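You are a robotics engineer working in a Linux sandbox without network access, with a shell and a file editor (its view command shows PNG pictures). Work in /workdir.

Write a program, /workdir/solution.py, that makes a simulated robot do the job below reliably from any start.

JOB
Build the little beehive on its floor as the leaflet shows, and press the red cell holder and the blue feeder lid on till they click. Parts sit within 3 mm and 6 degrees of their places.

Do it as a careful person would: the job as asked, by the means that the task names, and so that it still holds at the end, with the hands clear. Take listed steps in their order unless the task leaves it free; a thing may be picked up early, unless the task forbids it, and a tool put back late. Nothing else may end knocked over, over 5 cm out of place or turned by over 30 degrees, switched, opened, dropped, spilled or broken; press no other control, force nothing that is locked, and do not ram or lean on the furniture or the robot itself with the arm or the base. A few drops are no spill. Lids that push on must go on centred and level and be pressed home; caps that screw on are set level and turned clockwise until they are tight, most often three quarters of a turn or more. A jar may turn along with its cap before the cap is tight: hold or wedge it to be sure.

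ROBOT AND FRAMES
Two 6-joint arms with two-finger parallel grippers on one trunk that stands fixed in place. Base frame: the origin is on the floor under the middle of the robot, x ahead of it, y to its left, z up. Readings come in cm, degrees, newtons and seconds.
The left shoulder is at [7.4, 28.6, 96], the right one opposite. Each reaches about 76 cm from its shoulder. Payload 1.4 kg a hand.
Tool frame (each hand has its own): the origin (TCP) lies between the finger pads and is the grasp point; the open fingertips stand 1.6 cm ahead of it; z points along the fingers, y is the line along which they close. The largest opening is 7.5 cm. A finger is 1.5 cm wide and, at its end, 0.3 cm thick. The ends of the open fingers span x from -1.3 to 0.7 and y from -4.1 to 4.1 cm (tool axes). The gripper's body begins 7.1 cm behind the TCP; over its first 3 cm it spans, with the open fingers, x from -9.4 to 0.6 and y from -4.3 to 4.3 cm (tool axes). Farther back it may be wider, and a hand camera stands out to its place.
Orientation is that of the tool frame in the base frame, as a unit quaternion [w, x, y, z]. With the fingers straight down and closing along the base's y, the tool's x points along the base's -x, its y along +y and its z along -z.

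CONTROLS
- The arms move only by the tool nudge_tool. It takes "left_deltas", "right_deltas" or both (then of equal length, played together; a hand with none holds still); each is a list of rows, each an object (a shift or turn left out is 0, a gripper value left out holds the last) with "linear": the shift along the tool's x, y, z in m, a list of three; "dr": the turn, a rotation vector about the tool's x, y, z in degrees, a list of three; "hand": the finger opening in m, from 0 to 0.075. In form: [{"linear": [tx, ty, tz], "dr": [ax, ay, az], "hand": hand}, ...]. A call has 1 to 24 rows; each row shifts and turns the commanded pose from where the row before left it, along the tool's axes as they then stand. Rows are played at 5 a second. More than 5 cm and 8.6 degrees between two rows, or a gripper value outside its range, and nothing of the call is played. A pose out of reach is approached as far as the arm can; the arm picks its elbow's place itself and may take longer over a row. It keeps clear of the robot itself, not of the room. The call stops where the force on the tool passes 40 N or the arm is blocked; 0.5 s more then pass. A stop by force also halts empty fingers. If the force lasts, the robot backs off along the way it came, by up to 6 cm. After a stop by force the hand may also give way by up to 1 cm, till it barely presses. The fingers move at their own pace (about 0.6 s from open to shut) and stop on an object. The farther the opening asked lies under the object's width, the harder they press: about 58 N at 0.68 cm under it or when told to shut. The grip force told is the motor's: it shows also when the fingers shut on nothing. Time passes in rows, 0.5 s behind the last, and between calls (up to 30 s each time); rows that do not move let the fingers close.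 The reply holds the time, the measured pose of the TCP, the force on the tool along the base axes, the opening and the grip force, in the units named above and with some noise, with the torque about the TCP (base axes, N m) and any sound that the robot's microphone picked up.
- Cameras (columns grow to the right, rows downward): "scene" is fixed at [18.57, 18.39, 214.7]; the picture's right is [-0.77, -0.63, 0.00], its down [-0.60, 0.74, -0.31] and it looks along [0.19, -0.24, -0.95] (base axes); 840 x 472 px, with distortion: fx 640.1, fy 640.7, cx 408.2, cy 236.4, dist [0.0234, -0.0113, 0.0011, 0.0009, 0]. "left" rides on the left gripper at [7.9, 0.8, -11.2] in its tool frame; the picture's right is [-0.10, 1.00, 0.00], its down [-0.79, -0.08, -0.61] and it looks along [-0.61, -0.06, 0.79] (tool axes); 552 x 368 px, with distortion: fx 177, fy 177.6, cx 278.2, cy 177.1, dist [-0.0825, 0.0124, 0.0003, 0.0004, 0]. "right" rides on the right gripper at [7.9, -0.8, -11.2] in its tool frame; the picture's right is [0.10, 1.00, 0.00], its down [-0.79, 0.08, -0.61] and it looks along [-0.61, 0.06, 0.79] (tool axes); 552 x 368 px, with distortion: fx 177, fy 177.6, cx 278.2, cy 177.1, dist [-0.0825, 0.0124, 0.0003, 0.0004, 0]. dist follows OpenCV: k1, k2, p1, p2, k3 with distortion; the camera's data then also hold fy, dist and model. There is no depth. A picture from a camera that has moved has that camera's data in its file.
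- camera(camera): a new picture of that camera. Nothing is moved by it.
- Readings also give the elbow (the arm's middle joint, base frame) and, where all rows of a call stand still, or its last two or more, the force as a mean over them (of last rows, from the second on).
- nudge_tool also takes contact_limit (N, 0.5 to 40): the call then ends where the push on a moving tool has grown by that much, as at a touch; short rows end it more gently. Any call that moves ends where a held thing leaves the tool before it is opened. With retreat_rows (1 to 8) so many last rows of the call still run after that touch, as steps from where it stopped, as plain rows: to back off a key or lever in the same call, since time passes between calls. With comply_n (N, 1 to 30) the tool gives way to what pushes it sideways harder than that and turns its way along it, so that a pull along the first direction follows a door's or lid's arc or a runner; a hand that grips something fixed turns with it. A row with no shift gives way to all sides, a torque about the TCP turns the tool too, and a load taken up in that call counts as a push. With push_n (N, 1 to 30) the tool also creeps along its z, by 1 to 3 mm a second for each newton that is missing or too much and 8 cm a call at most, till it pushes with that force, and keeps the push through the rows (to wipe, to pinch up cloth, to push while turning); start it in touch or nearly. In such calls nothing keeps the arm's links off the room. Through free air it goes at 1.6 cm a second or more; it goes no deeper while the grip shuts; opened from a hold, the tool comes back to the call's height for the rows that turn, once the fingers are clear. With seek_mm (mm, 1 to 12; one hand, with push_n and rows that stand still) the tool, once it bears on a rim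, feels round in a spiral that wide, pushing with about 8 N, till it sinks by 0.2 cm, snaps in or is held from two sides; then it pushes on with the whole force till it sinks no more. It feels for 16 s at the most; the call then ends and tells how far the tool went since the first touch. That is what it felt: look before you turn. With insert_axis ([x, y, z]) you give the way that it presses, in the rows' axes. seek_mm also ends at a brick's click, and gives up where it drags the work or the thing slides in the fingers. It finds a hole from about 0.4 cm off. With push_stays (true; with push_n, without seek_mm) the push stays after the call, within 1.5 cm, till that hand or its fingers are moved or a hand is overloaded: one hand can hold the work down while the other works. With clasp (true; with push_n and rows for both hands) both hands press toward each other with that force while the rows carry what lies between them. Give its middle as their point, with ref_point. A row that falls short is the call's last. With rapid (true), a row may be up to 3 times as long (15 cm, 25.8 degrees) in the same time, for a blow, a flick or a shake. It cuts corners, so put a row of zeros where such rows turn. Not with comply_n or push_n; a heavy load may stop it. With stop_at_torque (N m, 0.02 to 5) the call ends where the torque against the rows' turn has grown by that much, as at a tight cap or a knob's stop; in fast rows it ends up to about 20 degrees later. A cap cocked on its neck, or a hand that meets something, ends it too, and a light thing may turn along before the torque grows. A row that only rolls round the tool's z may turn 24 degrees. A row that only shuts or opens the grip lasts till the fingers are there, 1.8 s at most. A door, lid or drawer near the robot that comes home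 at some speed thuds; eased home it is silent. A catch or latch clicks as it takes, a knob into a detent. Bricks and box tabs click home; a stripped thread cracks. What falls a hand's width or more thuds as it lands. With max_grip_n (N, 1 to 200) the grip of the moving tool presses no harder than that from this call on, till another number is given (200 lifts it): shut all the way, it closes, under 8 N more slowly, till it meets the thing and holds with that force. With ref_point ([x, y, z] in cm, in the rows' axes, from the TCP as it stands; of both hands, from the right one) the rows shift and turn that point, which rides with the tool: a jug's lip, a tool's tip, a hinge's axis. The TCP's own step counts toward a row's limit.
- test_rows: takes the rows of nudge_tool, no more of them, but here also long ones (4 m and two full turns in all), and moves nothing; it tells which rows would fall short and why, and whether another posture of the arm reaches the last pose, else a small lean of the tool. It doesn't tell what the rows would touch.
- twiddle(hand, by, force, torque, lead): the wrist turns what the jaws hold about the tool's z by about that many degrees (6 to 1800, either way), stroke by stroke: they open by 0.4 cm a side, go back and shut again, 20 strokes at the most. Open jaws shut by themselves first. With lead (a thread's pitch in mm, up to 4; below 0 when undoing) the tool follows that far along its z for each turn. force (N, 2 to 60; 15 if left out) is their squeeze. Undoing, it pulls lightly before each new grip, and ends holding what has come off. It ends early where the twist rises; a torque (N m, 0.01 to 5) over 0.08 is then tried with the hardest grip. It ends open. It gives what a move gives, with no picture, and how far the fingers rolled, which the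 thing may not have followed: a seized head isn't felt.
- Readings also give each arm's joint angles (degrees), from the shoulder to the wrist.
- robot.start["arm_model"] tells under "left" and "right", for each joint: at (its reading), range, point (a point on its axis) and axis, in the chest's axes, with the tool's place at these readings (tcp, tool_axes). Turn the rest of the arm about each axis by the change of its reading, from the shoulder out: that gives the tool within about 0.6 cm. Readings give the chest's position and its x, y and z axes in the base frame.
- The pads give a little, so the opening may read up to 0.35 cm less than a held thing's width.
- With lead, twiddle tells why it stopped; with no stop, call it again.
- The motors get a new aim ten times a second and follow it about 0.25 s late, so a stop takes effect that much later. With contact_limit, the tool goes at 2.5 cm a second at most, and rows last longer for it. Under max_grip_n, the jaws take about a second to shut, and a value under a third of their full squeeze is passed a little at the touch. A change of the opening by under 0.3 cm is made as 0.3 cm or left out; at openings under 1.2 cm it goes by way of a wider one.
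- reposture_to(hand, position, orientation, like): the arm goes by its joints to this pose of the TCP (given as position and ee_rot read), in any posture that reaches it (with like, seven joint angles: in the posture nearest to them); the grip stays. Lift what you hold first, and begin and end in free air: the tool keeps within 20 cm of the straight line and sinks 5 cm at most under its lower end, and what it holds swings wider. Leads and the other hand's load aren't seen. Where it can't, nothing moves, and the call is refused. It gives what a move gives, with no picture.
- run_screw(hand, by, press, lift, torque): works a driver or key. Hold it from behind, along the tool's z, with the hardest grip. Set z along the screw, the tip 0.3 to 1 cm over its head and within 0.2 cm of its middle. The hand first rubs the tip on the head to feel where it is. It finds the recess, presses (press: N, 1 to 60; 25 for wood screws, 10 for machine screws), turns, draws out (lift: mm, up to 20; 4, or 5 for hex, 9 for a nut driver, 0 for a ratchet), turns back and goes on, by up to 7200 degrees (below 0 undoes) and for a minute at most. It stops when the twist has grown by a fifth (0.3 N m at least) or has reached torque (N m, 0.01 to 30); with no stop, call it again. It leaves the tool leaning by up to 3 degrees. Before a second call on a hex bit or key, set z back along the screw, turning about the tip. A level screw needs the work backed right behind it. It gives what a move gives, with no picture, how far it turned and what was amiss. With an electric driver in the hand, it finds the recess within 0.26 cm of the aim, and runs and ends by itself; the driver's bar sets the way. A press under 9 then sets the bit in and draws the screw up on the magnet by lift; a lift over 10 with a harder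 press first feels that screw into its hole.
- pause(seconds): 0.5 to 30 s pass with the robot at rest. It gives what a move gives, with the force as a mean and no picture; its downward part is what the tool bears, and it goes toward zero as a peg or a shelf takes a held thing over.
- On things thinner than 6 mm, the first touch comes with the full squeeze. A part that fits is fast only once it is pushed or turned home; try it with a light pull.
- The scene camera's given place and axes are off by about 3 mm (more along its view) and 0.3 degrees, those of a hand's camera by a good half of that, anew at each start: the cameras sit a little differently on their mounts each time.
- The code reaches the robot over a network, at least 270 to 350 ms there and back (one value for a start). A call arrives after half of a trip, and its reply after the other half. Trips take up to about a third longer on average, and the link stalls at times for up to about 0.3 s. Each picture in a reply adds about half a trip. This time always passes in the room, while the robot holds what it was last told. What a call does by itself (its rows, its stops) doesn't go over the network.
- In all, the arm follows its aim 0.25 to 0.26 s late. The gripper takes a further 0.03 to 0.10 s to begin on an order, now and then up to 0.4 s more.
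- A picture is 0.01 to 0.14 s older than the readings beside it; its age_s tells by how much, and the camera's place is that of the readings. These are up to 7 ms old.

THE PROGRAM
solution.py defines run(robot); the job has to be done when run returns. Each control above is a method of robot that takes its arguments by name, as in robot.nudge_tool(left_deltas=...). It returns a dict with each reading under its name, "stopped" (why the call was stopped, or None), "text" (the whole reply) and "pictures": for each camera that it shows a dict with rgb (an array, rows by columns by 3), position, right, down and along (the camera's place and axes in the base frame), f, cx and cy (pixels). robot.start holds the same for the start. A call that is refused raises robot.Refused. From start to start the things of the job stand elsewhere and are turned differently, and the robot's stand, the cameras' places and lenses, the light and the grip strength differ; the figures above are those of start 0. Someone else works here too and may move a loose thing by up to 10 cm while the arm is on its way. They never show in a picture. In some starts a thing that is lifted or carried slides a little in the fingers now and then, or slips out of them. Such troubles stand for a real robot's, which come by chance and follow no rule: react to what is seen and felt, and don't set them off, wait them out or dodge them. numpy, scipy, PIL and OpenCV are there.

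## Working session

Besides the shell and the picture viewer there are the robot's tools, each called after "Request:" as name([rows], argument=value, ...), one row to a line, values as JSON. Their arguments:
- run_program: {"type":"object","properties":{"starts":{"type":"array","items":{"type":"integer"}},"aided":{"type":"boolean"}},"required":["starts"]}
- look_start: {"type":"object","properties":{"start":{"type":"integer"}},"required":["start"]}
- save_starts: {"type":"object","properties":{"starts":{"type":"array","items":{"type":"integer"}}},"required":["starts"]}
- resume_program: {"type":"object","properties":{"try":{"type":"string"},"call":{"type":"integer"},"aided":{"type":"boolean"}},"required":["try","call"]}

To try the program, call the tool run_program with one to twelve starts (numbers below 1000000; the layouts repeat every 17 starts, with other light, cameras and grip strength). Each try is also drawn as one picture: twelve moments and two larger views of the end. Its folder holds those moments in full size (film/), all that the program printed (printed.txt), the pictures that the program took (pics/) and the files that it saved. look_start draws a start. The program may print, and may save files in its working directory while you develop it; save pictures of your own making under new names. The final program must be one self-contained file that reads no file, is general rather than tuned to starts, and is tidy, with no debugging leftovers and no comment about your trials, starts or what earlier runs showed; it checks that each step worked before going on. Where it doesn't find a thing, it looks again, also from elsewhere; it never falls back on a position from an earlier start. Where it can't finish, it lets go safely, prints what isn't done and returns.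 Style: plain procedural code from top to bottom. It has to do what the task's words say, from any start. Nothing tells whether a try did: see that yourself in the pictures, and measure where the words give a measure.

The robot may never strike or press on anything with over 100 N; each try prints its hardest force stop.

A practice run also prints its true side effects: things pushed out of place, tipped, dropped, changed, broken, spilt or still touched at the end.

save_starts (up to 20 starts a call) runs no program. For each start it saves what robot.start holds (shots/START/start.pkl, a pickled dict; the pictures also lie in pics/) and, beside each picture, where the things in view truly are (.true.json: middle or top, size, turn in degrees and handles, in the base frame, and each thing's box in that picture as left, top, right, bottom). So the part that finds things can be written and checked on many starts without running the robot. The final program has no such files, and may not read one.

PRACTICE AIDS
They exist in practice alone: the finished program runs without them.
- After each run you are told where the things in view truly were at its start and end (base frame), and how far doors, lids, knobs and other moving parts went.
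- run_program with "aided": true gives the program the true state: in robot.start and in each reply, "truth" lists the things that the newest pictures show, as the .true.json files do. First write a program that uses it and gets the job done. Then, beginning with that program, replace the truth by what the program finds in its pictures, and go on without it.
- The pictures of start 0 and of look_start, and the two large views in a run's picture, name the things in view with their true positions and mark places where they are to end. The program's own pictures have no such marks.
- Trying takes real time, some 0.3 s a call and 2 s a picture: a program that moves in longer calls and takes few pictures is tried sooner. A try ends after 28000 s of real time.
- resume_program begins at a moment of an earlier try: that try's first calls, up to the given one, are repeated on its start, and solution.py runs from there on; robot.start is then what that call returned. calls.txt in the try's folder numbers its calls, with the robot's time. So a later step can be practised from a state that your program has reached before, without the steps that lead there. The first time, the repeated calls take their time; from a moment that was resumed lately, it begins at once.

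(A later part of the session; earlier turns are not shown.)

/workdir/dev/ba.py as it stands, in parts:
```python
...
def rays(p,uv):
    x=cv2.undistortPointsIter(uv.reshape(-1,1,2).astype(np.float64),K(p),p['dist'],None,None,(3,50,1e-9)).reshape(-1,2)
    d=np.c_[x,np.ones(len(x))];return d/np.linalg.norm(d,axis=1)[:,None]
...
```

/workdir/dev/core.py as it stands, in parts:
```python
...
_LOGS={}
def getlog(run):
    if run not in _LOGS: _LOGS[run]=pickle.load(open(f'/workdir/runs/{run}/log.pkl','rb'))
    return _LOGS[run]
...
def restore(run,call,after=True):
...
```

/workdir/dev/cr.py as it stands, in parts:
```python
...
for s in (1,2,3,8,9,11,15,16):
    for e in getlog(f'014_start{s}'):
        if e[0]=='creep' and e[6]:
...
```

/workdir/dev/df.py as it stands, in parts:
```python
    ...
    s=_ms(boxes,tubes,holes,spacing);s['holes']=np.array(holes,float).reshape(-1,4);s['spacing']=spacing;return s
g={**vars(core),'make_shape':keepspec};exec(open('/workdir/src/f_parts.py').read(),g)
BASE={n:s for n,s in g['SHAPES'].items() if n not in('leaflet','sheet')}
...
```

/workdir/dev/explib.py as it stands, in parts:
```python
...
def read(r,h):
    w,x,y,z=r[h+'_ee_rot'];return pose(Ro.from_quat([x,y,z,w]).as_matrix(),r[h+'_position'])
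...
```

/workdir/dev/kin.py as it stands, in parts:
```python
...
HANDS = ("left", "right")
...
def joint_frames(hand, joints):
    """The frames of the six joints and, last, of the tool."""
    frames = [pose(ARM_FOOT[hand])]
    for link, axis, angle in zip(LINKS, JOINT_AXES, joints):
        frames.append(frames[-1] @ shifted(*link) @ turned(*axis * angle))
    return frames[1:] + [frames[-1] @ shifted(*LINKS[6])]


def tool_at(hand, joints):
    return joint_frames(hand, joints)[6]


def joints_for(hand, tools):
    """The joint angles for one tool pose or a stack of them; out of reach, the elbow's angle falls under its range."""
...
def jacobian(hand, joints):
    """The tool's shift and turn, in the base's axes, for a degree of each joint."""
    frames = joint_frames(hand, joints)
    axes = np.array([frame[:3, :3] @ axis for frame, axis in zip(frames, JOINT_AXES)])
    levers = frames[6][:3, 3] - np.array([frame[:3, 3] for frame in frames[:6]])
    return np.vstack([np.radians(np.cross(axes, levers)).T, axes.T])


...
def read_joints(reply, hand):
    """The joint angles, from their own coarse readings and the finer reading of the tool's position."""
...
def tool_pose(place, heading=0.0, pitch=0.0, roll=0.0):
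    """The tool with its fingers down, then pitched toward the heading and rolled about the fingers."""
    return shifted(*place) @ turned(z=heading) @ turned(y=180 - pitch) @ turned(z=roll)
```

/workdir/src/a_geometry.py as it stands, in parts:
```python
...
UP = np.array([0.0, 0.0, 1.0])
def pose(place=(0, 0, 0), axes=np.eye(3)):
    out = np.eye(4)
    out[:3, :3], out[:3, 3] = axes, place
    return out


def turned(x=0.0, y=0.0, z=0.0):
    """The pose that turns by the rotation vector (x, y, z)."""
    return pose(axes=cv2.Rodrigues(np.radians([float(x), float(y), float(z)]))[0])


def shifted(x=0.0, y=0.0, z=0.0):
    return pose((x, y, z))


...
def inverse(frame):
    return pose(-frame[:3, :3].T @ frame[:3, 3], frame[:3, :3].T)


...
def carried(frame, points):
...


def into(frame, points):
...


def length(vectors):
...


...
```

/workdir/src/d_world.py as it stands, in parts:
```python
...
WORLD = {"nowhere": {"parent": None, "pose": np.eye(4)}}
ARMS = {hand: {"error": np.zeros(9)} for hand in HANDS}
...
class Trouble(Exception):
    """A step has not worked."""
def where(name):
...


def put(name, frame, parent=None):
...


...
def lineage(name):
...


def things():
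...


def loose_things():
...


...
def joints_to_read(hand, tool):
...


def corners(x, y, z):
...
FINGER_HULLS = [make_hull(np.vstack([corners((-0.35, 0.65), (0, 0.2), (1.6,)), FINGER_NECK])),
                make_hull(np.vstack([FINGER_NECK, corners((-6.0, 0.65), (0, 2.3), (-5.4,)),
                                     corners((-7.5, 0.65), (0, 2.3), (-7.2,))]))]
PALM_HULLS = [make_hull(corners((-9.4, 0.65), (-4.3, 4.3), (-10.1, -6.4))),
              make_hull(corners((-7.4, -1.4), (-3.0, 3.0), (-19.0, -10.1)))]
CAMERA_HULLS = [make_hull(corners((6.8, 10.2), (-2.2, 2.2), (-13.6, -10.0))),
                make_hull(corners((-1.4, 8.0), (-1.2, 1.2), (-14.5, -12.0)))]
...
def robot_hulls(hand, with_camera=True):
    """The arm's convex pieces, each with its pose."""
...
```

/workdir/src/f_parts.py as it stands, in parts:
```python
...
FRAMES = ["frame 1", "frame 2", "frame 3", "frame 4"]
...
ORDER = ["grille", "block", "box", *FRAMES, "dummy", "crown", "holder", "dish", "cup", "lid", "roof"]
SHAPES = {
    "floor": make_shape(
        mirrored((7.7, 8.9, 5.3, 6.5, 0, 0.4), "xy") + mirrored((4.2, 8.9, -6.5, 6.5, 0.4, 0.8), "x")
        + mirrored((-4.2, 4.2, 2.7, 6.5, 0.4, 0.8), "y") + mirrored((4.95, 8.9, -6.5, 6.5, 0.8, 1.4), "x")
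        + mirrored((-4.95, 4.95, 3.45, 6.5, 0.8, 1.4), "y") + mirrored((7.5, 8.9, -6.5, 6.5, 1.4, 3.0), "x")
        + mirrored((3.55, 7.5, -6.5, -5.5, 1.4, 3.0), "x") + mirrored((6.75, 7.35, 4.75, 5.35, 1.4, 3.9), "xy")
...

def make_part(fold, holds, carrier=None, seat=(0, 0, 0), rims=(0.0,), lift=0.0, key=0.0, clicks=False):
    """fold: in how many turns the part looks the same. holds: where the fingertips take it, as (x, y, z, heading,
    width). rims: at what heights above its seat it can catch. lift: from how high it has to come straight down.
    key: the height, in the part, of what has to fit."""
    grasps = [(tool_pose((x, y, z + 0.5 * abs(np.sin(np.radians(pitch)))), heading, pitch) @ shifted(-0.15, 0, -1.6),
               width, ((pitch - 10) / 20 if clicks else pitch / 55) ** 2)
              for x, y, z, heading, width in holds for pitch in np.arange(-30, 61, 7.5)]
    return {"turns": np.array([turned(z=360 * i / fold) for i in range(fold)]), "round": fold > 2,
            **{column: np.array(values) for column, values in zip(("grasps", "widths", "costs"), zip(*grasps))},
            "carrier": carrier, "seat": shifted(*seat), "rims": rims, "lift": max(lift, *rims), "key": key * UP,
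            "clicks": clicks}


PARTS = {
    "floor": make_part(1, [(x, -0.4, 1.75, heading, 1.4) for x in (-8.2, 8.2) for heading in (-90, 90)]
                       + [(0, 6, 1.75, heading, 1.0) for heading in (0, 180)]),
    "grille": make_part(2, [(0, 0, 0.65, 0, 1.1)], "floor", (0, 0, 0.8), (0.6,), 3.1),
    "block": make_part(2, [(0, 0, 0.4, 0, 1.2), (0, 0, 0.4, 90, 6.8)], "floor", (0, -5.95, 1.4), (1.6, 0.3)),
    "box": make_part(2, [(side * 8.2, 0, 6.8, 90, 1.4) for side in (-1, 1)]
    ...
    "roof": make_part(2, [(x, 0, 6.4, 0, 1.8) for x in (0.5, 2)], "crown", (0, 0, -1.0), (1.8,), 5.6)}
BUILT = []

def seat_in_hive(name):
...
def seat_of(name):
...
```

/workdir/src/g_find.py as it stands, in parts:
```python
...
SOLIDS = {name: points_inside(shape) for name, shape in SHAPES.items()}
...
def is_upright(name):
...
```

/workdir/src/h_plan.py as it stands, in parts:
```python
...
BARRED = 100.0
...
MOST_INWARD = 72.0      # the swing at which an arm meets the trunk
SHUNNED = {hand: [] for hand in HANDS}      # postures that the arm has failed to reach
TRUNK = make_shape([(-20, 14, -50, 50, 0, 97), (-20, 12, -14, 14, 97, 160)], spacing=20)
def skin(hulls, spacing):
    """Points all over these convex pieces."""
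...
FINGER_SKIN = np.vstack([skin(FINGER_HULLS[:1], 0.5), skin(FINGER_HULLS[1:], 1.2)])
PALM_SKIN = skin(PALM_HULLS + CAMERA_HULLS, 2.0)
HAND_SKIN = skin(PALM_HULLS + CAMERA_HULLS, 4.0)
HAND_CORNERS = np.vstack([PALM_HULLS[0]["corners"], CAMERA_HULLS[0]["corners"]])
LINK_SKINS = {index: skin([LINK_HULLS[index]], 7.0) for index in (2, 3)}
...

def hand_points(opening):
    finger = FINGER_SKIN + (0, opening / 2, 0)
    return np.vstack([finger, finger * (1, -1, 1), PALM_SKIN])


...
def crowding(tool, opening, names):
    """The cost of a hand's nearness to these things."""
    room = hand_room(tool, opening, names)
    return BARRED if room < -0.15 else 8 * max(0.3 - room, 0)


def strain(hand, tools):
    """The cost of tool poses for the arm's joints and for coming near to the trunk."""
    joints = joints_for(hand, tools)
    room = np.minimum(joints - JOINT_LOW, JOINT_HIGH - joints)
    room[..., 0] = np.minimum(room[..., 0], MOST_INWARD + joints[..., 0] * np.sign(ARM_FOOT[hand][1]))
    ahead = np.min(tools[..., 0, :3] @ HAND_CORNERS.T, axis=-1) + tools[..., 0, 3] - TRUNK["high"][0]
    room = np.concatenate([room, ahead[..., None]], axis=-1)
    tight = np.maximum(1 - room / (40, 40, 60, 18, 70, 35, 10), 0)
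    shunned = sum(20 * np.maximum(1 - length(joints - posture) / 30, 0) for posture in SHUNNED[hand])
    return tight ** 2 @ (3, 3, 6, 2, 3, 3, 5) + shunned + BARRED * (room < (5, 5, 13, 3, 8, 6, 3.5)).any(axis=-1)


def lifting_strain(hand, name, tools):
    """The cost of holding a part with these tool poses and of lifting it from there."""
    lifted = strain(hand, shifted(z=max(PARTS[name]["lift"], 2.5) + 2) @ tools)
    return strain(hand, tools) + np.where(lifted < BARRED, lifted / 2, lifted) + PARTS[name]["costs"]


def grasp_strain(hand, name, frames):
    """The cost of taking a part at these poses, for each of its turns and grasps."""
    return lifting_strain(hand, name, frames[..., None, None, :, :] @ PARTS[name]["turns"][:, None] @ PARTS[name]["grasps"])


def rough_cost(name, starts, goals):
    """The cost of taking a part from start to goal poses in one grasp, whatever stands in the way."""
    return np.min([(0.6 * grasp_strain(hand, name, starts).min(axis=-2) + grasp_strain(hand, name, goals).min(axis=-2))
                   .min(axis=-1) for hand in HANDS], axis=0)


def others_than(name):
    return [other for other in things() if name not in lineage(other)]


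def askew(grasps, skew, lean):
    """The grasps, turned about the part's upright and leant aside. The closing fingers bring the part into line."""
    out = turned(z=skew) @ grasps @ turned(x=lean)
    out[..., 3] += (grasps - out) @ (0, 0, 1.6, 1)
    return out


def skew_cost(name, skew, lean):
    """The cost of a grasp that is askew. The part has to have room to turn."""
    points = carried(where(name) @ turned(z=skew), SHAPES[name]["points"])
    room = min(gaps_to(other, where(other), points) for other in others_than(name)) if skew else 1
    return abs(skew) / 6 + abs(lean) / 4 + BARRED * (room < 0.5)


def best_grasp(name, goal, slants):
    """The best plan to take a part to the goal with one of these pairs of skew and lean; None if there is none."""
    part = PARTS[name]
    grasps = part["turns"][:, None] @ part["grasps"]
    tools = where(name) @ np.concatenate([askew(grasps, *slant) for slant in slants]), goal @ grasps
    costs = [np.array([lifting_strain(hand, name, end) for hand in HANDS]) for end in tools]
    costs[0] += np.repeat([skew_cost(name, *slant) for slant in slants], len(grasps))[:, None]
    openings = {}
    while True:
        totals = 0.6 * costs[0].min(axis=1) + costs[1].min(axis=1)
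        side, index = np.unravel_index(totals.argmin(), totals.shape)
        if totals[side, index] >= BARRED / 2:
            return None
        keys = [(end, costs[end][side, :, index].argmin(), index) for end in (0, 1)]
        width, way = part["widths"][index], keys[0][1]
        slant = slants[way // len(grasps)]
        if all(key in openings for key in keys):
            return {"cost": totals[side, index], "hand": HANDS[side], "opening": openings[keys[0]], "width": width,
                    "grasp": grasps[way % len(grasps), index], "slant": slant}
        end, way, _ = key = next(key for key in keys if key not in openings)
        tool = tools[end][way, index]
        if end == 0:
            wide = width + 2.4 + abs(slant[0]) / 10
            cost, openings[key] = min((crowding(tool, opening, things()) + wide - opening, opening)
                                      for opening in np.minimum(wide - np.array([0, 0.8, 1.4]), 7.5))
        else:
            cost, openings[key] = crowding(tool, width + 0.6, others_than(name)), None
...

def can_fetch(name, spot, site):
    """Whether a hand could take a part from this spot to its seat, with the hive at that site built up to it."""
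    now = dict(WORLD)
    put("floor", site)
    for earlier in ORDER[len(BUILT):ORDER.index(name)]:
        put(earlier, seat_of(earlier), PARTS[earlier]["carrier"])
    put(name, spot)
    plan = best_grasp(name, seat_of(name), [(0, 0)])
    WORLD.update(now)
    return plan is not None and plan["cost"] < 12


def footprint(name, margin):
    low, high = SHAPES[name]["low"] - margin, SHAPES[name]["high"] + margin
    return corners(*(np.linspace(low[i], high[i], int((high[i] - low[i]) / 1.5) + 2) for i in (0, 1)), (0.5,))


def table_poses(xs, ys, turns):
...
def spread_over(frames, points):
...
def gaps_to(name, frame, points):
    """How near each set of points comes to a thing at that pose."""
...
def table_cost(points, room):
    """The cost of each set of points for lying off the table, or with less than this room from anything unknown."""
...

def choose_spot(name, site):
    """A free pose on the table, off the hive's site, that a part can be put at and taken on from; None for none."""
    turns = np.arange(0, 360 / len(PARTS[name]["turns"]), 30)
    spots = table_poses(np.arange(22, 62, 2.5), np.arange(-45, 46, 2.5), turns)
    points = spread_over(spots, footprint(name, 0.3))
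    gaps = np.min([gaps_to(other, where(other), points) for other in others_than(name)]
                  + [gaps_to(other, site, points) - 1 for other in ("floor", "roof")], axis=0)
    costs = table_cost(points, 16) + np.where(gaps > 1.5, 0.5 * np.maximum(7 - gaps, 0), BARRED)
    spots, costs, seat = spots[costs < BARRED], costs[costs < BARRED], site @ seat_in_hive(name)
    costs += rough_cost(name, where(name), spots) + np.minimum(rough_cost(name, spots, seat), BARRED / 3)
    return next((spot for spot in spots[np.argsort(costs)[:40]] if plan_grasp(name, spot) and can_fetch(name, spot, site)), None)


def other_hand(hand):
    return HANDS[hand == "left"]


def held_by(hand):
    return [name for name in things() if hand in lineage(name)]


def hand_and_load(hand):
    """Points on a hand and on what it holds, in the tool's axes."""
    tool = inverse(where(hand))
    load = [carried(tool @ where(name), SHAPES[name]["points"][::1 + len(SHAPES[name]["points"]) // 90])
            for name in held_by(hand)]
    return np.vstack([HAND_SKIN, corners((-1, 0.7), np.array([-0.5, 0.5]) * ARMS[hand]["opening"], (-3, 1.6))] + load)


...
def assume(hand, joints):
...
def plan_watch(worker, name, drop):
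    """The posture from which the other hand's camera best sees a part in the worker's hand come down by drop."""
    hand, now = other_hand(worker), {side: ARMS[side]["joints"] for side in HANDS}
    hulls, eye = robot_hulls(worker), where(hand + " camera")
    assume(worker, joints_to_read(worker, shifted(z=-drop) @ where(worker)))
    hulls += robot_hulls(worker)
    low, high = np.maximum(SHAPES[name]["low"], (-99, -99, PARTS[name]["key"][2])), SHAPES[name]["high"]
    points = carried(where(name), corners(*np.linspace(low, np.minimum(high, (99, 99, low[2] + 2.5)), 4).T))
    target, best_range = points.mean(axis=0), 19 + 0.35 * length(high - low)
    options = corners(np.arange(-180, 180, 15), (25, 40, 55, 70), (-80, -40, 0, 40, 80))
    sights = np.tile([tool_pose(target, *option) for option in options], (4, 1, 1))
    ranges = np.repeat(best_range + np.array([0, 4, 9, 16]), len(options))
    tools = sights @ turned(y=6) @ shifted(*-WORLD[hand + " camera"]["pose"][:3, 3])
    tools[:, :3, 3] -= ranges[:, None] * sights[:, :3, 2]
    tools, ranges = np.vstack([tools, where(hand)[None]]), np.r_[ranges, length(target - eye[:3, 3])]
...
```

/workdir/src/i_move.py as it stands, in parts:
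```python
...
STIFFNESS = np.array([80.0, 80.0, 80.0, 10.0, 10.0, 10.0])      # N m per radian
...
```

```bash
cd /workdir/dev; cat tp.py mock.py; cd ../runs; for s in 1 2 3 8 9 11 15 16; do echo "== $s"; grep "^\[.*site \|TROUBLE" 014_start$s/trace.txt | cut -c1-100 | head -8; done
```

```text
from core import *
def setw(s):
    st,T=load(s);BUILT.clear()
    if 'stand' not in T: T['stand']=T['dummy']@shifted(z=-1.2)
    put('stand',T['stand'])
    for n,p in T.items(): put(n,p,'stand' if n in IN_STAND else None)
    v=make_view('scene',st['pictures']['scene']);learn_table_tint(v);GROUND['bare'][:]=0;map_ground(v)
    for h in HANDS:
        u=make_view(h,st['pictures'][h]);learn_table_tint(u);map_ground(u)
    GROUND['bare']|=(CELLS[:,0]>T['grille'][0,3]-4)&(CELLS[:,0]<62)&(abs(CELLS[:,1])<40)
    for h in HANDS: assume(h,REST[h])
    return T
if __name__=='__main__':
  for s in map(int,sys.argv[1:]):
    T=setw(s);t=time.time();site,way=choose_site();out=[f'{s} site {site[0,3]:.0f},{site[1,3]:.0f},{yaw_of(site):.0f} {time.time()-t:.0f}s']
    for n in way:
        p=choose_spot(n,site);out.append(f'{n}->'+('None' if p is None else f'{p[0,3]:.0f},{p[1,3]:.0f}'))
        if p is not None: put(n,p)
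    g=plan_grasp('floor',site);out.append('floor '+(f"{g['hand'][0]}{g['cost']:.0f}" if g else 'X'));put('floor',site)
    for n in ORDER:
        seat=site@seat_in_hive(n);g=plan_grasp(n,seat)
        if not g:
            p=choose_spot(n,site);out.append(f'[{n}->'+('None' if p is None else f'{p[0,3]:.0f},{p[1,3]:.0f},{yaw_of(p):.0f}] {plan_grasp(n,p)["slant"]} w{plan_grasp(n,p)["width"]}'))
            if p is not None: put(n,p);g=plan_grasp(n,seat)
        if g and any(g['slant']): out.append(f"skew{g['slant']},{g['opening']}")
        out.append(n[:2]+':'+(f"{g['hand'][0]}{g['cost']:.0f}/{180-tilt_of(g['grasp']):.0f}" if g else 'X'))
        put(n,seat,PARTS[n]['carrier']);BUILT.append(n)
    print(' '.join(out),f'{time.time()-t:.0f}s',flush=True)
import sys,os,pickle,json
sys.path.insert(0,'/workdir/dev');os.chdir('/tmp')
import core
exec(compile(open('/workdir/solution.py').read(),'solution.py','exec'))
s=int(sys.argv[1]);st,log=pickle.load(open(f'/workdir/runs/008_start{s}/log.pkl','rb'));P=log[1][1]
class R:
    Refused=KeyError
    def __init__(q): q.start=st;q.T={h:read_tool(st,h) for h in HANDS};q.o={h:7.5 for h in HANDS};q.t=0
    def rep(q):
        r={'stopped':None,'text':'t: click','t':q.t,'chest position':[0,0,96],'chest axes':np.eye(3)}
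        for h in HANDS:
            T=q.T[h];j=joints_for(h,T);side=1 if h=='right' else -1
            r.update({h+'_position':T[:3,3],h+'_ee_rot':np.roll(Rotation.from_matrix(T[:3,:3]).as_quat(),1),h+'_opening':q.o[h],h+'_contact_force':0,h+'_grasp_force':0,h+'_joint angles':np.insert(j*[side,1,1,1,side,side]+[0,0,0,0,90,0],2,0)})
        return r
    def nudge_tool(q,**k):
        for h in HANDS:
            rows=k.get(h+'_deltas',[]);assert len(rows)<=24
            for row in rows:
                assert length(np.array(row['linear']))<=.05 and length(np.array(row['dr']))<=8.6,row
                q.T[h]=q.T[h]@stepped(np.r_[np.array(row['linear'])*100,row['dr']]);q.t+=.2
                if 'hand' in row: q.o[h]=row['hand']*100 or W[0]
        q.t+=.85;return q.rep()
    def test_rows(q,**k):
        assert all(len(v)<=24 for v in k.values());return {'text':''}
    def reposture_to(q,**k): return q.rep()
    def camera(q,camera): q.t+=.5;return {'pictures':{camera:P[camera]}}
W=[0];_pg=plan_grasp
def plan_grasp(n,g):
    p=_pg(n,g)
    if p: W[0]=p['width']
    return p
_sv=survey
def survey(r,n,l=1):
    global fit_views
    SURVEY[:]=[(15,-25,110,75,0,0)];_sv(r,n);print(missing_things());f=fit_views
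    def fit_views(v,sp,b=1):
        a=_state();fit=f(v,sp);WORLD.update(a[0]);[ARMS[h].update(a[1][h]) for h in HANDS];return fit
    globals()['evidence']=lambda *a:1
DEV['max']=1
SLACK*=0.01;SAG*=0
_run(Spy(R()));print(DEV['call'],DEV['t'])
== 1
[14 24s] site [42. -6. 74.] -90.00000000000001 ['grille', 'dish', 'holder']
[91 200s] TROUBLE the right hand is blocked
[101 215s] site [42. -6. 74.] -90.00000000000001 []
[104 230s] TROUBLE the right arm was hindered
[114 245s] site [42. -6. 74.] -90.00000000000001 []
[117 260s] TROUBLE the right arm was hindered
[127 274s] site [42. -6. 74.] -90.00000000000001 []
[134 298s] TROUBLE the right hand is blocked
== 2
[14 26s] site [40. -4. 74.] -30.00000000000003 ['grille', 'dish', 'block', 'holder', 'cup']
[211 483s] TROUBLE the right hand is blocked
[372 793s] TROUBLE the block won't go in
[553 1150s] TROUBLE the block won't go in
[765 1584s] TROUBLE the block won't go in
[935 1923s] TROUBLE the block won't go in
[961 1986s] TROUBLE the right hand is blocked
== 3
[14 26s] site [36. -6. 74.] -90.00000000000001 ['grille', 'dish', 'block', 'holder']
[514 1041s] TROUBLE the right hand is blocked
[607 1232s] TROUBLE the crown slipped out of the fingers
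[693 1396s] TROUBLE the holder doesn't sit right
[744 1492s] TROUBLE the holder doesn't sit right
[794 1586s] TROUBLE the holder doesn't sit right
[962 1923s] TROUBLE the roof doesn't sit right
[1035 2069s] TROUBLE the roof doesn't sit right
== 8
[21 34s] site [46. -4. 74.] -90.00000000000001 ['grille', 'dish', 'block', 'holder']
[226 482s] TROUBLE the left hand is blocked
[354 728s] TROUBLE the right hand is blocked
[374 769s] TROUBLE the right hand is blocked
[383 781s] TROUBLE there is no room for the frame 1
[388 788s] TROUBLE there is no room for the frame 2
[393 794s] TROUBLE there is no room for the frame 2
[398 801s] TROUBLE there is no room for the frame 2
== 9
[14 27s] site [49.74 -4.98 74.  ] -79.41316405057398 []
[195 404s] TROUBLE the left hand is blocked
[414 910s] TROUBLE the left hand is blocked
== 11
[14 27s] site [ 46. -16.  74.] -90.00000000000001 ['grille', 'dish', 'block', 'holder']
[188 414s] TROUBLE the right arm was hindered
[364 764s] TROUBLE the frame 2 slipped out of the fingers
[544 1116s] TROUBLE the right hand is blocked
[579 1200s] TROUBLE the right hand is blocked
[616 1287s] TROUBLE the right hand is blocked
[642 1351s] TROUBLE the right hand is blocked
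[671 1423s] TROUBLE the right hand is blocked
== 15
[14 24s] site [46. -4. 74.] -90.00000000000001 ['grille', 'block', 'holder']
[226 487s] TROUBLE the right hand is blocked
[755 1564s] TROUBLE the fingers missed the roof
[835 1730s] TROUBLE the roof doesn't sit right
[1025 2123s] TROUBLE the roof won't go in
[1076 2235s] TROUBLE the roof doesn't sit right
== 16
[14 26s] site [42. -6. 74.] 0.0 ['grille', 'dish', 'block', 'holder']
[344 741s] TROUBLE the right hand is blocked
[398 865s] TROUBLE the right hand is blocked
[492 1064s] TROUBLE the right hand is blocked
[601 1292s] TROUBLE the right hand is blocked
[817 1734s] TROUBLE the block won't go in
[999 2094s] TROUBLE the block won't go in
```

```bash
cd /workdir/dev; export OMP_NUM_THREADS=1 OPENBLAS_NUM_THREADS=1; cat > wt.py <<'E'
from core import *
import core
rows=[]
for s in (1,2,3,8,9,11,15,16):
    W=None
    for e in getlog(f'014_start{s}'):
        if e[0]=='look': W=e[4][0]
        if e[0]=='creep' and e[6] and W is not None and not e[7]:
            h=e[2];held=[n for n in PARTS if n in W and W[n]['parent']==h and e[4]['opening']<e[4]['width']+.3]
            way=np.sign(e[3]);err=e[5]['joints']-e[4]['joints']-e[3]
            need=e[4]['sag']+way*e[4]['slack']-err
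            J=jacobian(h,e[5]['joints']);t=np.zeros(6);n=None
            if held:
                n=held[0];com=carried(W[n]['pose'],SOLIDS[n].mean(0));R=tool_at(h,e[5]['joints'])[:3,:3]
                r=J[:3]+np.cross(np.radians(J[3:].T),R@com).T
                t=np.degrees(np.degrees(r[2])/100/STIFFNESS)
            for j in range(6):
                if abs(e[3][j])>.5: rows.append((s,h,j,n and n.split()[0],way[j],t[j],need[j]))
    core._LOGS.clear()
pickle.dump(rows,open('wt.pkl','wb'))
keys=sorted({r[:3] for r in rows});parts=sorted({r[3] for r in rows if r[3]})
A=np.zeros((len(rows),2*len(keys)+len(parts)));y=np.array([r[6] for r in rows])
for i,r in enumerate(rows):
    k=keys.index(r[:3]);A[i,2*k]=1;A[i,2*k+1]=r[4]
    if r[3]: A[i,2*len(keys)+parts.index(r[3])]=r[5]
w=np.ones(len(y))
for _ in range(10):
    x=np.linalg.solve(A.T*w@A+.01*np.eye(A.shape[1]),A.T*w@y);res=y-A@x;w=1/(1+(res/.3)**2)
print(dict(zip(parts,x[2*len(keys):].round(2))))
for j in range(6):
    m=np.array([r[2]==j for r in rows]);ks=[i for i,k in enumerate(keys) if k[2]==j]
    print(j,'res',np.percentile(abs(res[m]),[50,85]),'sag',x[2*np.array(ks)],'slack',x[2*np.array(ks)+1])
for n in ('box','roof','floor','crown'):
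    print(n,[(round(r[5],2),round(res[i],2),r[2]) for i,r in enumerate(rows) if r[3]==n and abs(r[5])>.5][::3][:14])
E
python wt.py 2>&1 | sed 's/np.float64//g'
```

```text
{'block': (0.33), 'box': (1.79), 'crown': (1.98), 'cup': (0.72), 'dish': (0.42), 'dummy': (0.54), 'floor': (2.2), 'frame': (0.59), 'grille': (0.32), 'holder': (0.21), 'lid': (0.7), 'roof': (3.61)}
0 res [0.06 0.21] sag [-0.08  0.13  0.08  0.13 -0.01  0.02 -0.58 -0.29 -0.27 -0.49 -0.21 -0.07  0.07  0.1   0.12 -0.03] slack [0.43 0.49 0.42 0.55 0.57 0.48 1.19 0.51 0.27 0.49 0.21 0.47 0.46 0.54 0.53 0.6 ]
1 res [0.26 0.77] sag [-0.34  0.37 -0.18  0.01 -0.02 -0.09  0.01  0.22 -0.25 -1.86 -0.26  0.1  -0.12 -0.39 -0.4   0.35] slack [1.56 1.24 1.73 1.56 1.54 1.3  1.64 1.52 1.34 3.04 1.75 1.56 1.62 1.59 1.73 1.33]
2 res [0.34 0.95] sag [-0.05 -1.62 -0.14 -0.35 -0.93 -0.3  -0.27 -0.61 -0.08  1.42 -0.1  -0.34 -0.3   0.32  0.08 -0.13] slack [0.86 2.06 0.67 0.99 0.9  0.88 0.77 0.93 0.73 0.5  0.99 0.8  0.93 0.93 0.57 0.95]
3 res [0.27 0.76] sag [-0.14  0.08 -0.07  0.25  0.98  0.02 -0.15  0.05 -0.11 -3.42 -0.11  0.06  0.17 -0.22 -0.2  -0.05] slack [ 0.66  0.77  0.66  0.9   0.8   0.64  0.64  0.81  0.36 -2.11  0.82  0.64  0.78  0.84  0.65  0.94]
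4 res [0.15 0.59] sag [ 0.   -0.    0.1   0.08  0.17 -0.08  0.05 -0.09 -0.02 -0.85  0.03  0.03  0.05  0.13  0.11  0.05] slack [0.83 0.79 0.79 0.98 0.85 0.64 0.93 0.71 0.68 1.91 0.76 0.91 0.96 0.73 0.87 0.81]
5 res [0.1 0.3] sag [-0.16  0.36  0.01  0.1   0.06 -0.03  0.04 -0.4   0.36  0.89  0.01  0.03  0.18  0.34 -0.13  0.07] slack [0.62 0.36 0.65 0.57 0.55 0.71 0.6  0.69 0.36 1.23 0.58 0.66 0.54 0.65 0.63 0.82]
box [((-0.52), (-0.21), 4), ((-0.99), (0.1), 3), ((0.53), (0.41), 4), ((-0.89), (-1.61), 3), ((-0.95), (0.36), 3)]
roof [((-0.5), (0.66), 3), ((-0.53), (0.89), 3), ((-0.61), (0.88), 3), ((-0.62), (0.5), 3)]
floor [((-0.98), (0.69), 3), ((-0.59), (0.27), 3), ((0.56), (0.09), 4)]
crown []
```

```bash
cd /workdir/runs; for s in 3 15 11 8 9; do echo "== $s"; awk '/=== pick block/{n=0} /MISS/{a[n++]=$0} /=== build_in block/{for(i=(n>6?n-6:0);i<n;i++)print a[i]}' 014_start$s/trace.txt | sed 's/look.*| block/block/; s/| floor.*//' | cut -c1-150; done; for p in grille box frame dummy crown dish cup lid holder roof; do echo $p; grep -h -B1 "=== build_in $p" 014_start*/trace.txt | grep -o "MISS \[[^]]*\]" | tr '\n' ' ' | sed 's/MISS//g' | cut -c1-700; echo; done
```

```text
== 3
[216 469s] block n72 s0.92 c0.76 e0.88 d0.04,0.4 MISS [ 0.06 -0.15  2.25  0.27 -0.3   0.39] 
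[223 484s] block n72 s0.90 c0.77 e0.87 d0.05,0.5 MISS [-0.18 -0.06  2.02  0.54  0.41  0.35] 
[226 488s] block n64 s0.92 c0.76 e0.88 d0.04,0.2 MISS [-0.02  0.08  1.22  1.14 -0.42  0.3 ] 
[229 492s] block n57 s0.98 c0.75 e0.93 d0.01,0.2 MISS [-0.09 -0.08  0.57  0.84 -0.51 -0.55] 
[232 496s] block n57 s0.93 c0.74 e0.89 d0.02,0.4 MISS [-0.06  0.06  0.07  1.33 -1.21 -0.59] 
[238 506s] block n112 s0.98 c0.94 e0.95 d0.13,0.8 MISS [-0.1   0.06 -0.06  1.57 -0.01 -0.01]
== 15
[183 398s] block n89 s0.85 c0.80 e0.83 d0.02,0.3 MISS [ 0.16  0.13  2.16  0.18 -0.33 -0.26] 
[186 402s] block n76 s0.92 c0.75 e0.89 d0.02,0.3 MISS [-0.01 -0.1   1.29 -0.76  0.12 -0.14] 
[190 408s] block n78 s0.82 c0.72 e0.80 d0.02,0.1 MISS [ 0.17  0.09  1.13 -0.08 -0.35 -0.11] 
[194 416s] block n75 s0.81 c0.74 e0.80 d0.01,0.1 MISS [ 0.08  0.17  0.81 -0.07  0.17 -0.07] 
[197 420s] block n67 s0.90 c0.74 e0.86 d0.04,0.3 MISS [-0.02 -0.03  0.12 -0.68  0.81 -0.17] 
[203 431s] block n157 s0.92 c0.88 e0.90 d0.12,2.4 MISS [-0.03 -0.07  0.05 -2.51 -0.2  -0.11]
== 11
[243 529s] block n58 s0.95 c0.68 e0.90 d0.01,0.1 MISS [ 0.   -0.2   0.63  0.82 -0.38  0.57] 
[247 536s] block n61 s0.95 c0.67 e0.91 d0.02,0.1 MISS [-0.01  0.09  0.83  0.35 -0.01  0.01] 
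[253 548s] block n59 s0.98 c0.70 e0.93 d0.03,0.1 MISS [-0.09 -0.22  0.68 -0.23  0.05  0.01] 
[256 553s] block n59 s0.93 c0.71 e0.89 d0.01,0.2 MISS [ 0.03 -0.27  0.75 -0.02 -0.5  -0.68] 
[259 557s] block n62 s0.89 c0.66 e0.86 d0.02,0.1 MISS [-0.02  0.09  0.13  1.02 -0.32 -0.71] 
[265 568s] block n99 s0.98 c0.89 e0.95 d0.09,0.8 MISS [0.01 0.1  0.03 0.17 0.05 0.64]
== 8
[276 576s] block n69 s0.93 c0.58 e0.89 d0.07,0.5 MISS [-0.05 -0.15  0.63 -0.28 -0.57  0.  ] 
[279 580s] block n72 s0.86 c0.59 e0.84 d0.04,0.1 MISS [ 0.   -0.08  0.73 -0.11 -0.46  0.68] 
[283 587s] block n72 s0.88 c0.65 e0.85 d0.03,0.4 MISS [-0.13 -0.21  0.73 -0.47 -0.73 -0.31] 
[286 592s] block n68 s0.93 c0.63 e0.89 d0.01,0.1 MISS [-0.12 -0.19  0.72 -0.44 -0.83 -0.02] 
[289 596s] block n68 s0.82 c0.60 e0.80 d0.03,0.3 MISS [ 0.    0.06  0.08  0.19 -1.55 -0.1 ] 
[295 606s] block n127 s0.96 c0.89 e0.94 d0.06,0.6 MISS [-0.1   0.01 -0.01  0.35  0.13 -0.17]
== 9
grille
 [-0.03 -0.03  0.08  0.7   0.8  -0.03]  [-0.09 -0.03  0.12  0.94 -0.02  0.24]  [ 0.03 -0.07  0.1   0.32 -0.59  0.  ]  [-0.03 -0.01  0.08  0.24 -0.32  0.24]  [-0.1  -0.02  0.06  0.02 -0.43 -0.13]  [0.03 0.   0.13 0.27 0.3  0.06]  [-0.01 -0.08  0.15  0.86  0.22  0.04] 

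box
 [-0.13 -0.01 -0.01  0.07  0.22 -0.2 ]  [-0.01  0.11  0.01 -0.01 -0.12 -0.1 ]  [-0.06  0.05  0.01  0.1  -0.04 -0.15]  [-0.    0.02 -0.01  0.25 -0.01 -0.21] 

frame
 [ 0.02 -0.1   0.02 -0.03  0.77 -0.27]  [-0.02  0.04  0.03  0.22  0.67 -0.05]  [-0.    0.06  0.03  0.23  0.8  -0.08]  [-0.05 -0.04  0.01  0.27  1.11  0.16]  [ 0.06 -0.1   0.04 -0.04  0.77 -0.1 ]  [-0.07  0.06  0.03  0.25  0.43 -0.07]  [-0.02  0.01  0.02  0.07  0.26  0.2 ]  [-0.03 -0.07  0.02  0.12  0.26  0.13]  [ 0.01 -0.09  0.04  0.06 -0.86  0.28]  [ 0.11 -0.08  0.04  0.04 -0.55 -0.07]  [ 0.09 -0.06  0.02 -0.06 -0.54  0.04]  [ 0.06 -0.04  0.03  0.01 -0.84 -0.05]  [-0.05  0.    0.06 -0.16 -0.8  -0.1 ]  [-0.02  0.1   0.03  0.03 -1.43 -0.06] 

dummy
 [ 0.01 -0.09  0.06 -0.16 -0.3   0.16]  [ 0.03 -0.1   0.08 -0.03  0.14  0.05]  [ 0.04 -0.09  0.08 -0.05  0.7   0.12] 

crown
 [-0.03 -0.02  0.11  0.22 -0.16  0.05]  [0.07 0.02 0.12 0.08 0.1  0.13]  [-0.03  0.03  0.1   0.28 -0.21  0.49] 

dish
 [ 0.08 -0.03  0.02 -0.52 -0.18 -0.  ]  [ 0.08 -0.05  0.02  0.13  0.11 -0.  ]  [-0.04 -0.12  0.04  0.21  0.54 -0.  ] 

cup
 [ 0.07  0.   -0.06 -0.01  1.23  0.  ]  [-0.07 -0.08 -0.05 -0.45  0.7   0.  ]  [ 0.02 -0.01 -0.08  1.2   0.59  0.  ] 

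lid
 [-0.02 -0.02  0.   -0.49  0.7   0.  ]  [-0.02  0.03  0.    0.65  1.24  0.  ]  [-0.02 -0.01  0.02 -0.21 -0.25  0.  ] 

holder
 [-0.04 -0.03  0.   -2.41  0.66 -0.  ]  [ 0.02 -0.03 -0.02 -2.05 -1.11  0.  ] 

roof
```

```bash
cd /workdir; cp -r src bak_014; python - <<'E'
import re
def sub(f,a,b,n=1):
    s=open(f).read(); assert s.count(a)>=1,(f,a); assert n==0 or s.count(a)==n,(f,a,s.count(a)); open(f,'w').write(s.replace(a,b))
f='src/f_parts.py'
s=open(f).read()
i=s.index('def make_part');j=s.index('BUILT = []')
s=s[:i]+'''def make_rim(height, key=0.0, play=(0.09, 0.09), roomy=True):
    """An edge that a part can catch on, at a height above its seat. key: the height, in the part, of what has to fit.
    play: how far off it may be in x and y. roomy: whether there is room for a run-up above the edge."""
    return {"height": height, "key": key * UP, "play": np.array(play), "roomy": roomy}


def make_part(fold, weight, holds, carrier=None, seat=(0, 0, 0), rims=(make_rim(0),), lift=0.0, clicks=False):
    """fold: in how many turns the part looks the same. weight: in newtons. holds: where the fingertips take it, as
    (x, y, z, heading, width). lift: from how high it has to come straight down."""
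    grasps = [(tool_pose((x, y, z + 0.5 * abs(np.sin(np.radians(pitch)))), heading, pitch) @ shifted(-0.15, 0, -1.6),
               width, ((pitch - 10) / 20 if clicks else pitch / 55) ** 2 + 3 * (width > 6.5))
              for x, y, z, heading, width in holds for pitch in np.arange(-30, 61, 7.5)]
    return {"turns": np.array([turned(z=360 * i / fold) for i in range(fold)]), "round": fold > 2, "weight": weight,
            **{column: np.array(values) for column, values in zip(("grasps", "widths", "costs"), zip(*grasps))},
            "carrier": carrier, "seat": shifted(*seat), "rims": rims, "lift": max(lift, rims[0]["height"]),
            "clicks": clicks}


PARTS = {
    "floor": make_part(1, 2.0, [(x, -0.4, 1.75, heading, 1.4) for x in (-8.2, 8.2) for heading in (-90, 90)]
                       + [(0, 6, 1.75, heading, 1.0) for heading in (0, 180)]),
    "grille": make_part(2, 0.3, [(0, 0, 0.65, 0, 1.1)], "floor", (0, 0, 0.85), [make_rim(0.55)], 3.1),
    "block": make_part(2, 0.1, [(0, 0, 0.4, 0, 1.2), (0, 0, 0.4, 90, 6.8)], "floor", (0, -5.95, 1.4),
                       [make_rim(1.6, play=(0.09, 0.13)), make_rim(0.4, play=(0.3, 0.09), roomy=False)]),
    "box": make_part(2, 2.6, [(side * 8.2, 0, 6.8, 90, 1.4) for side in (-1, 1)]
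                     + [(0, side * 6, 6.3, 0, 1.0) for side in (-1, 1)], "floor", (0, 0, 3), [make_rim(0.9)]),
    **{name: make_part(2, 0.5, [(0, 0, 6.65, 90, 1.6)], "box", (x, 0, 1.3),
                       [make_rim(6.7, play=(0.35, 0.22), roomy=False), make_rim(1.0, key=6.7)], 8.3)
       for name, x in zip(FRAMES + ["dummy"], (-6, -3, 0, 3, 6))},
    "crown": make_part(1, 1.2, [(1.25, 0, 1.05, heading, 1.3) for heading in (-90, 90)], "box", (0, 0, 9.05),
                       [make_rim(0.75)]),
    "holder": make_part(24, 0.1, [(0, 0, 1.05, 0, 2.8)], "crown", (4.8, 0, 0.14), [make_rim(0.66)], 2.4, clicks=True),
    "dish": make_part(24, 0.3, [(0, 0, 1.3, 0, 6.0)], "crown", (-4.2, 0, 0.2), [make_rim(0.6)], 2.2),
    "cup": make_part(24, 0.1, [(0, 0, 0.7, 0, 2.5)], "dish", (0, 0, 0.85), [make_rim(1.45)], 2.1),
    "lid": make_part(24, 0.2, [(0, 0, 0.9, 0, 1.7)], "dish", (0, 0, 2.6), [make_rim(0.4)], clicks=True),
    "roof": make_part(2, 3.0, [(x, 0, 6.4, 0, 1.8) for x in (0.5, 2)], "crown", (0, 0, -0.65), [make_rim(1.45)], 5.3)}
'''+s[j:]
open(f,'w').write(s)

f='src/h_plan.py'
sub(f,'SHUNNED = {hand: [] for hand in HANDS}      # postures that the arm has failed to reach','SHUNNED = {hand: [] for hand in HANDS}      # postures in which a step has failed, each with its cost')
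sub(f,"HAND_SKIN = skin(PALM_HULLS + CAMERA_HULLS, 4.0)\n","ROUGH_SKINS = skin(FINGER_HULLS, 4.0), skin(PALM_HULLS + CAMERA_HULLS, 4.0)\n")
sub(f,'''def hand_points(opening):
    finger = FINGER_SKIN + (0, opening / 2, 0)
    return np.vstack([finger, finger * (1, -1, 1), PALM_SKIN])''','''def hand_points(opening, finger=FINGER_SKIN, palm=PALM_SKIN):
    finger = finger + (0, opening / 2, 0)
    return np.vstack([finger, finger * (1, -1, 1), palm])''')
sub(f,"8 * max(0.3 - room, 0)\n","8 * max(0.3 - room, 0) + 1 - room\n")
sub(f,"    joints = joints_for(hand, tools)\n    room","    joints = joints_to_read(hand, tools)\n    room")
sub(f,'''    shunned = sum(20 * np.maximum(1 - length(joints - posture) / 30, 0) for posture in SHUNNED[hand])
    return tight ** 2 @ (3, 3, 6, 2, 3, 3, 5) + shunned + BARRED * (room < (5, 5, 13, 3, 8, 6, 3.5)).any(axis=-1)''',
'''    stretched = 12 * np.maximum(1 - room[..., 2] / 32, 0) ** 2
    shunned = sum(cost * np.maximum(1 - length(joints - posture) / 30, 0) for posture, cost in SHUNNED[hand])
    barred = BARRED * (room < (5, 5, 16, 4, 8, 6, 3.5)).any(axis=-1)
    return tight ** 2 @ (3, 3, 6, 2, 3, 3, 5) + stretched + shunned + barred''')
s=open(f).read()
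i=s.index('def lifting_strain');j=s.index('def rough_cost')
s=s[:i]+'''def lifting_strain(hand, name, tools):
    """The cost of holding a part with these tool poses and of lifting it from there."""
    lifted = strain(hand, shifted(z=max(PARTS[name]["lift"], 2.5) + 2) @ tools)
    return strain(hand, tools) + np.where(lifted < BARRED, lifted / 2, lifted)


def grasp_strain(hand, name, frames):
    """The cost of taking a part at these poses, for each of its turns and grasps."""
    part = PARTS[name]
    return lifting_strain(hand, name, frames[..., None, None, :, :] @ part["turns"][:, None] @ part["grasps"]) + part["costs"]


def holder_of(name):
    return WORLD[name]["parent"] if WORLD[name]["parent"] in HANDS else None


def tool_for(name, frame):
    """The pose of the tool that brings the part it holds to this pose."""
    return frame @ inverse(WORLD[name]["pose"])


'''+s[j:]
sub_=s.index('def rough_cost');k=s.index('def others_than')
s=s[:sub_]+'''def rough_cost(name, starts, goals):
    """The cost of taking a part from start to goal poses in one grasp, whatever stands in the way."""
    return np.min([(0.6 * grasp_strain(hand, name, starts).min(axis=-2) + grasp_strain(hand, name, goals).min(axis=-2))
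                   .min(axis=-1) for hand in HANDS], axis=0)


'''+s[k:]
i=s.index('def askew');j=s.index('def can_fetch')
s=s[:i]+'''def askew(grasps, skew, lean):
    """The grasps, turned about the part's upright and leant aside, with the fingertips kept in their place."""
    out = turned(z=skew) @ grasps @ turned(x=lean)
    out[..., 3] += (grasps - out) @ (0, 0, 1.6, 1)
    return out


def best_grasp(name, goal, slants=((0, 0),)):
    """The best plan to take a part to the goal with one of these pairs of skew and lean; None if there is none."""
    part = PARTS[name]
    grasps = np.concatenate([askew(part["turns"][:, None] @ part["grasps"], *slant) for slant in slants], axis=1)
    slant_of, widths = np.repeat(np.abs(slants), len(part["widths"]), axis=0), np.tile(part["widths"], len(slants))
    own_costs = np.tile(part["costs"], len(slants)) + slant_of @ (1 / 6, 1 / 4)
    tools = where(name) @ grasps, goal @ grasps
    costs = [np.array([lifting_strain(hand, name, end) + own_costs for hand in HANDS]) for end in tools]
    openings = {}
    while True:
        totals = 0.6 * costs[0].min(axis=1) + costs[1].min(axis=1)
        side, index = np.unravel_index(totals.argmin(), totals.shape)
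        if totals[side, index] >= BARRED / 2:
            return None
        keys = [(end, costs[end][side, :, index].argmin(), index) for end in (0, 1)]
        width, slant = widths[index], slant_of[index].sum()
        if all(key in openings for key in keys):
            return {"cost": totals[side, index], "hand": HANDS[side], "opening": openings[keys[0]], "width": width,
                    "grasp": grasps[keys[0][1], index], "slant": slant}
        end, way, _ = key = next(key for key in keys if key not in openings)
        tool = tools[end][way, index]
        if end == 0:
            wide = min(width + 2.4 + slant / 15, 7.5)
            cost, openings[key] = min((crowding(tool, opening, things()) + wide - opening, opening)
                                      for opening in np.maximum(wide - np.array([0, 0.8, 1.4]), width + 0.7))
        else:
            cost, openings[key] = crowding(tool, width + 0.7, others_than(name)), None
        costs[end][:, way, index] += cost


def best_placing(name, goal):
    """The cost and the tool's pose to put a held part at the goal, in the turn that suits the arm best."""
    hand, tools = holder_of(name), tool_for(name, goal @ PARTS[name]["turns"])
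    costs = lifting_strain(hand, name, tools)
    costs += [crowding(tool, ARMS[hand]["width"] + 0.7, others_than(name)) for tool in tools]
    return costs.min(), tools[costs.argmin()]


def plan_grasp(name, goal):
    """The hand, grasp and opening to take a part to the goal; askew only if no hand can take it squarely at all."""
    if name not in loose_things() or best_grasp(name, where(name)):
        return best_grasp(name, goal)
    skews = range(-45, 46, 15) if is_upright(name) and not PARTS[name]["round"] else [0]
    return best_grasp(name, goal, list(itertools.product(skews, (0, -7, 7, -14, 14))))


def moving_cost(name, goal):
    """The cost of bringing a part to the goal in one grasp, from the hand or from where it lies."""
    if holder_of(name):
        return best_placing(name, goal)[0]
    plan = plan_grasp(name, goal)
    return plan["cost"] if plan else BARRED


'''+s[j:]
i=s.index('def can_fetch');j=s.index('def footprint')
s=s[:i]+'''def fetching_cost(name, spot, site):
    """The cost of taking a part from this spot to its seat, with the hive at that site built up to it."""
    now = dict(WORLD)
    put("floor", site)
    for earlier in ORDER[len(BUILT):ORDER.index(name)]:
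        put(earlier, seat_of(earlier), PARTS[earlier]["carrier"])
    put(name, spot)
    plan = best_grasp(name, seat_of(name))
    WORLD.update(now)
    return plan["cost"] if plan else BARRED


'''+s[j:]
i=s.index('def choose_spot');j=s.index('def other_hand')
s=s[:i]+'''def choose_spot(name, site):
    """A free pose on the table, off the hive's site, that a part can be put at and taken on from."""
    part, hand = PARTS[name], holder_of(name)
    spots = table_poses(np.arange(22, 62, 2.5), np.arange(-45, 46, 2.5), np.arange(0, 360 / len(part["turns"]), 30))
    points = spread_over(spots, footprint(name, 0.3))
    gaps = np.min([gaps_to(other, where(other), points) for other in others_than(name)]
                  + [gaps_to(other, site, points) - 1 for other in ("floor", "roof")], axis=0)
    costs = table_cost(points, 16) + np.where(gaps > 1.5, 0.5 * np.maximum(7 - gaps, 0), BARRED)
    spots, costs = spots[costs < BARRED], costs[costs < BARRED]
    if hand:
        rough = lifting_strain(hand, name, tool_for(name, spots[:, None] @ part["turns"])).min(axis=1)
    else:
        rough = np.minimum(rough_cost(name, where(name), spots), BARRED / 2 + length((spots - where(name))[:, :2, 3]) / 3)
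    rough += np.minimum(rough_cost(name, spots, site @ seat_in_hive(name)), BARRED / 3)
    best = BARRED / 2, None
    for count, index in enumerate(np.argsort(costs + rough)[:60]):
        if count < 12 or best[1] is None:
            cost = costs[index] + moving_cost(name, spots[index])
            if cost < best[0]:
                best = min(best, (cost + fetching_cost(name, spots[index], site), spots[index]), key=lambda pair: pair[0])
    if best[1] is None:
        raise Trouble(f"there is no room for the {name}")
    return best[1]


'''+s[j:]
open(f,'w').write(s)
sub(f,'''    return np.vstack([HAND_SKIN, corners((-1, 0.7), np.array([-0.5, 0.5]) * ARMS[hand]["opening"], (-3, 1.6))] + load)''',
'''    return np.vstack([hand_points(ARMS[hand]["opening"] if load else 7.5, *ROUGH_SKINS)] + load)''')
sub(f,'PARTS[name]["key"][2])), SHAPES','PARTS[name]["rims"][-1]["key"][2])), SHAPES')
E
grep -n "key\"\]" src/*.py dev/hook.py; cd dev; export OMP_NUM_THREADS=1 OPENBLAS_NUM_THREADS=1; cat > t.py <<'E'
from core import *
for run,c,h in (('014_start11',186,'left'),('014_start8',223,'right'),('014_start8',351,'left'),('014_start9',192,'right'),('014_start15',223,'left'),('014_start3',669,'left')):
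    V,e=restore(run,c);o=other_hand(h)
    if held_by(h): h,o=o,h
    r=[x for x in getlog(run) if x[0]=='call' and x[1]<=c+1][-1][3]
    for hh in HANDS: assume(hh,read_joints(r,hh))
    fr=joint_frames(h,ARMS[h]['joints'])
    P=np.vstack([carried(where(h),hand_and_load(h))]+[carried(fr[i],p) for i,p in LINK_SKINS.items()])
    g=[(into(f,P)@hl['planes'][:,:3].T+hl['planes'][:,3]).max(1) for hl,f in robot_hulls(o)]
    k=np.argmin([x.min() for x in g])
    print(run,c,h,np.round(ARMS[h]['joints']),'arm gap',g[k].min().round(1),'hull',k,into(where(h),P[g[k].argmin()]),'things',min((gaps_to(n,where(n),P).round(1),n) for n in things() if o not in lineage(n)))
E
python t.py
```

```text
src/h_plan.py:347:    low, high = np.maximum(SHAPES[name]["low"], (-99, -99, PARTS[name]["rims"][-1]["key"][2])), SHAPES[name]["high"]
src/k_job.py:48:    reach, key = SHAPES[name]["high"] * (1, 1, 0), PARTS[name]["key"]
src/k_job.py:99:    return carried(WORLD[name]["pose"], PARTS[name]["key"])
src/k_job.py:118:    return (carried(where(name), PARTS[name]["key"]) - carried(seat_of(name), PARTS[name]["key"]))[2]
014_start11 186 left [-20.  40. 116. -27.  55. -51.] arm gap 1.2 hull 2 [-2.6  -4.33 -1.2 ] things (np.float64(4.5), 'crown')
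014_start8 223 right [  5.  19. 142. -32. -36.  52.] arm gap 0.6 hull 3 [0.65 3.95 1.6 ] things (np.float64(0.5), 'frame 1')
014_start8 351 left [-28.  20. 105.  20.  33.  32.] arm gap 17.2 hull 3 [-0.35 -3.95  1.6 ] things (np.float64(3.5), 'box')
014_start9 192 right [ -4.  31. 109.  18. -50.  22.] arm gap 0.7 hull 3 [0.65 3.95 1.6 ] things (np.float64(1.4), 'box')
014_start15 223 left [-28.  17. 109.  15.  33.  35.] arm gap 6.0 hull 2 [-9.4  4.3 -6.4] things (np.float64(12.2), 'floor')
014_start3 669 left [-8. 37. 88. 50. 68.  5.] arm gap 5.3 hull 3 [ 0.65 -3.95  1.6 ] things (np.float64(7.1), 'crown')
```

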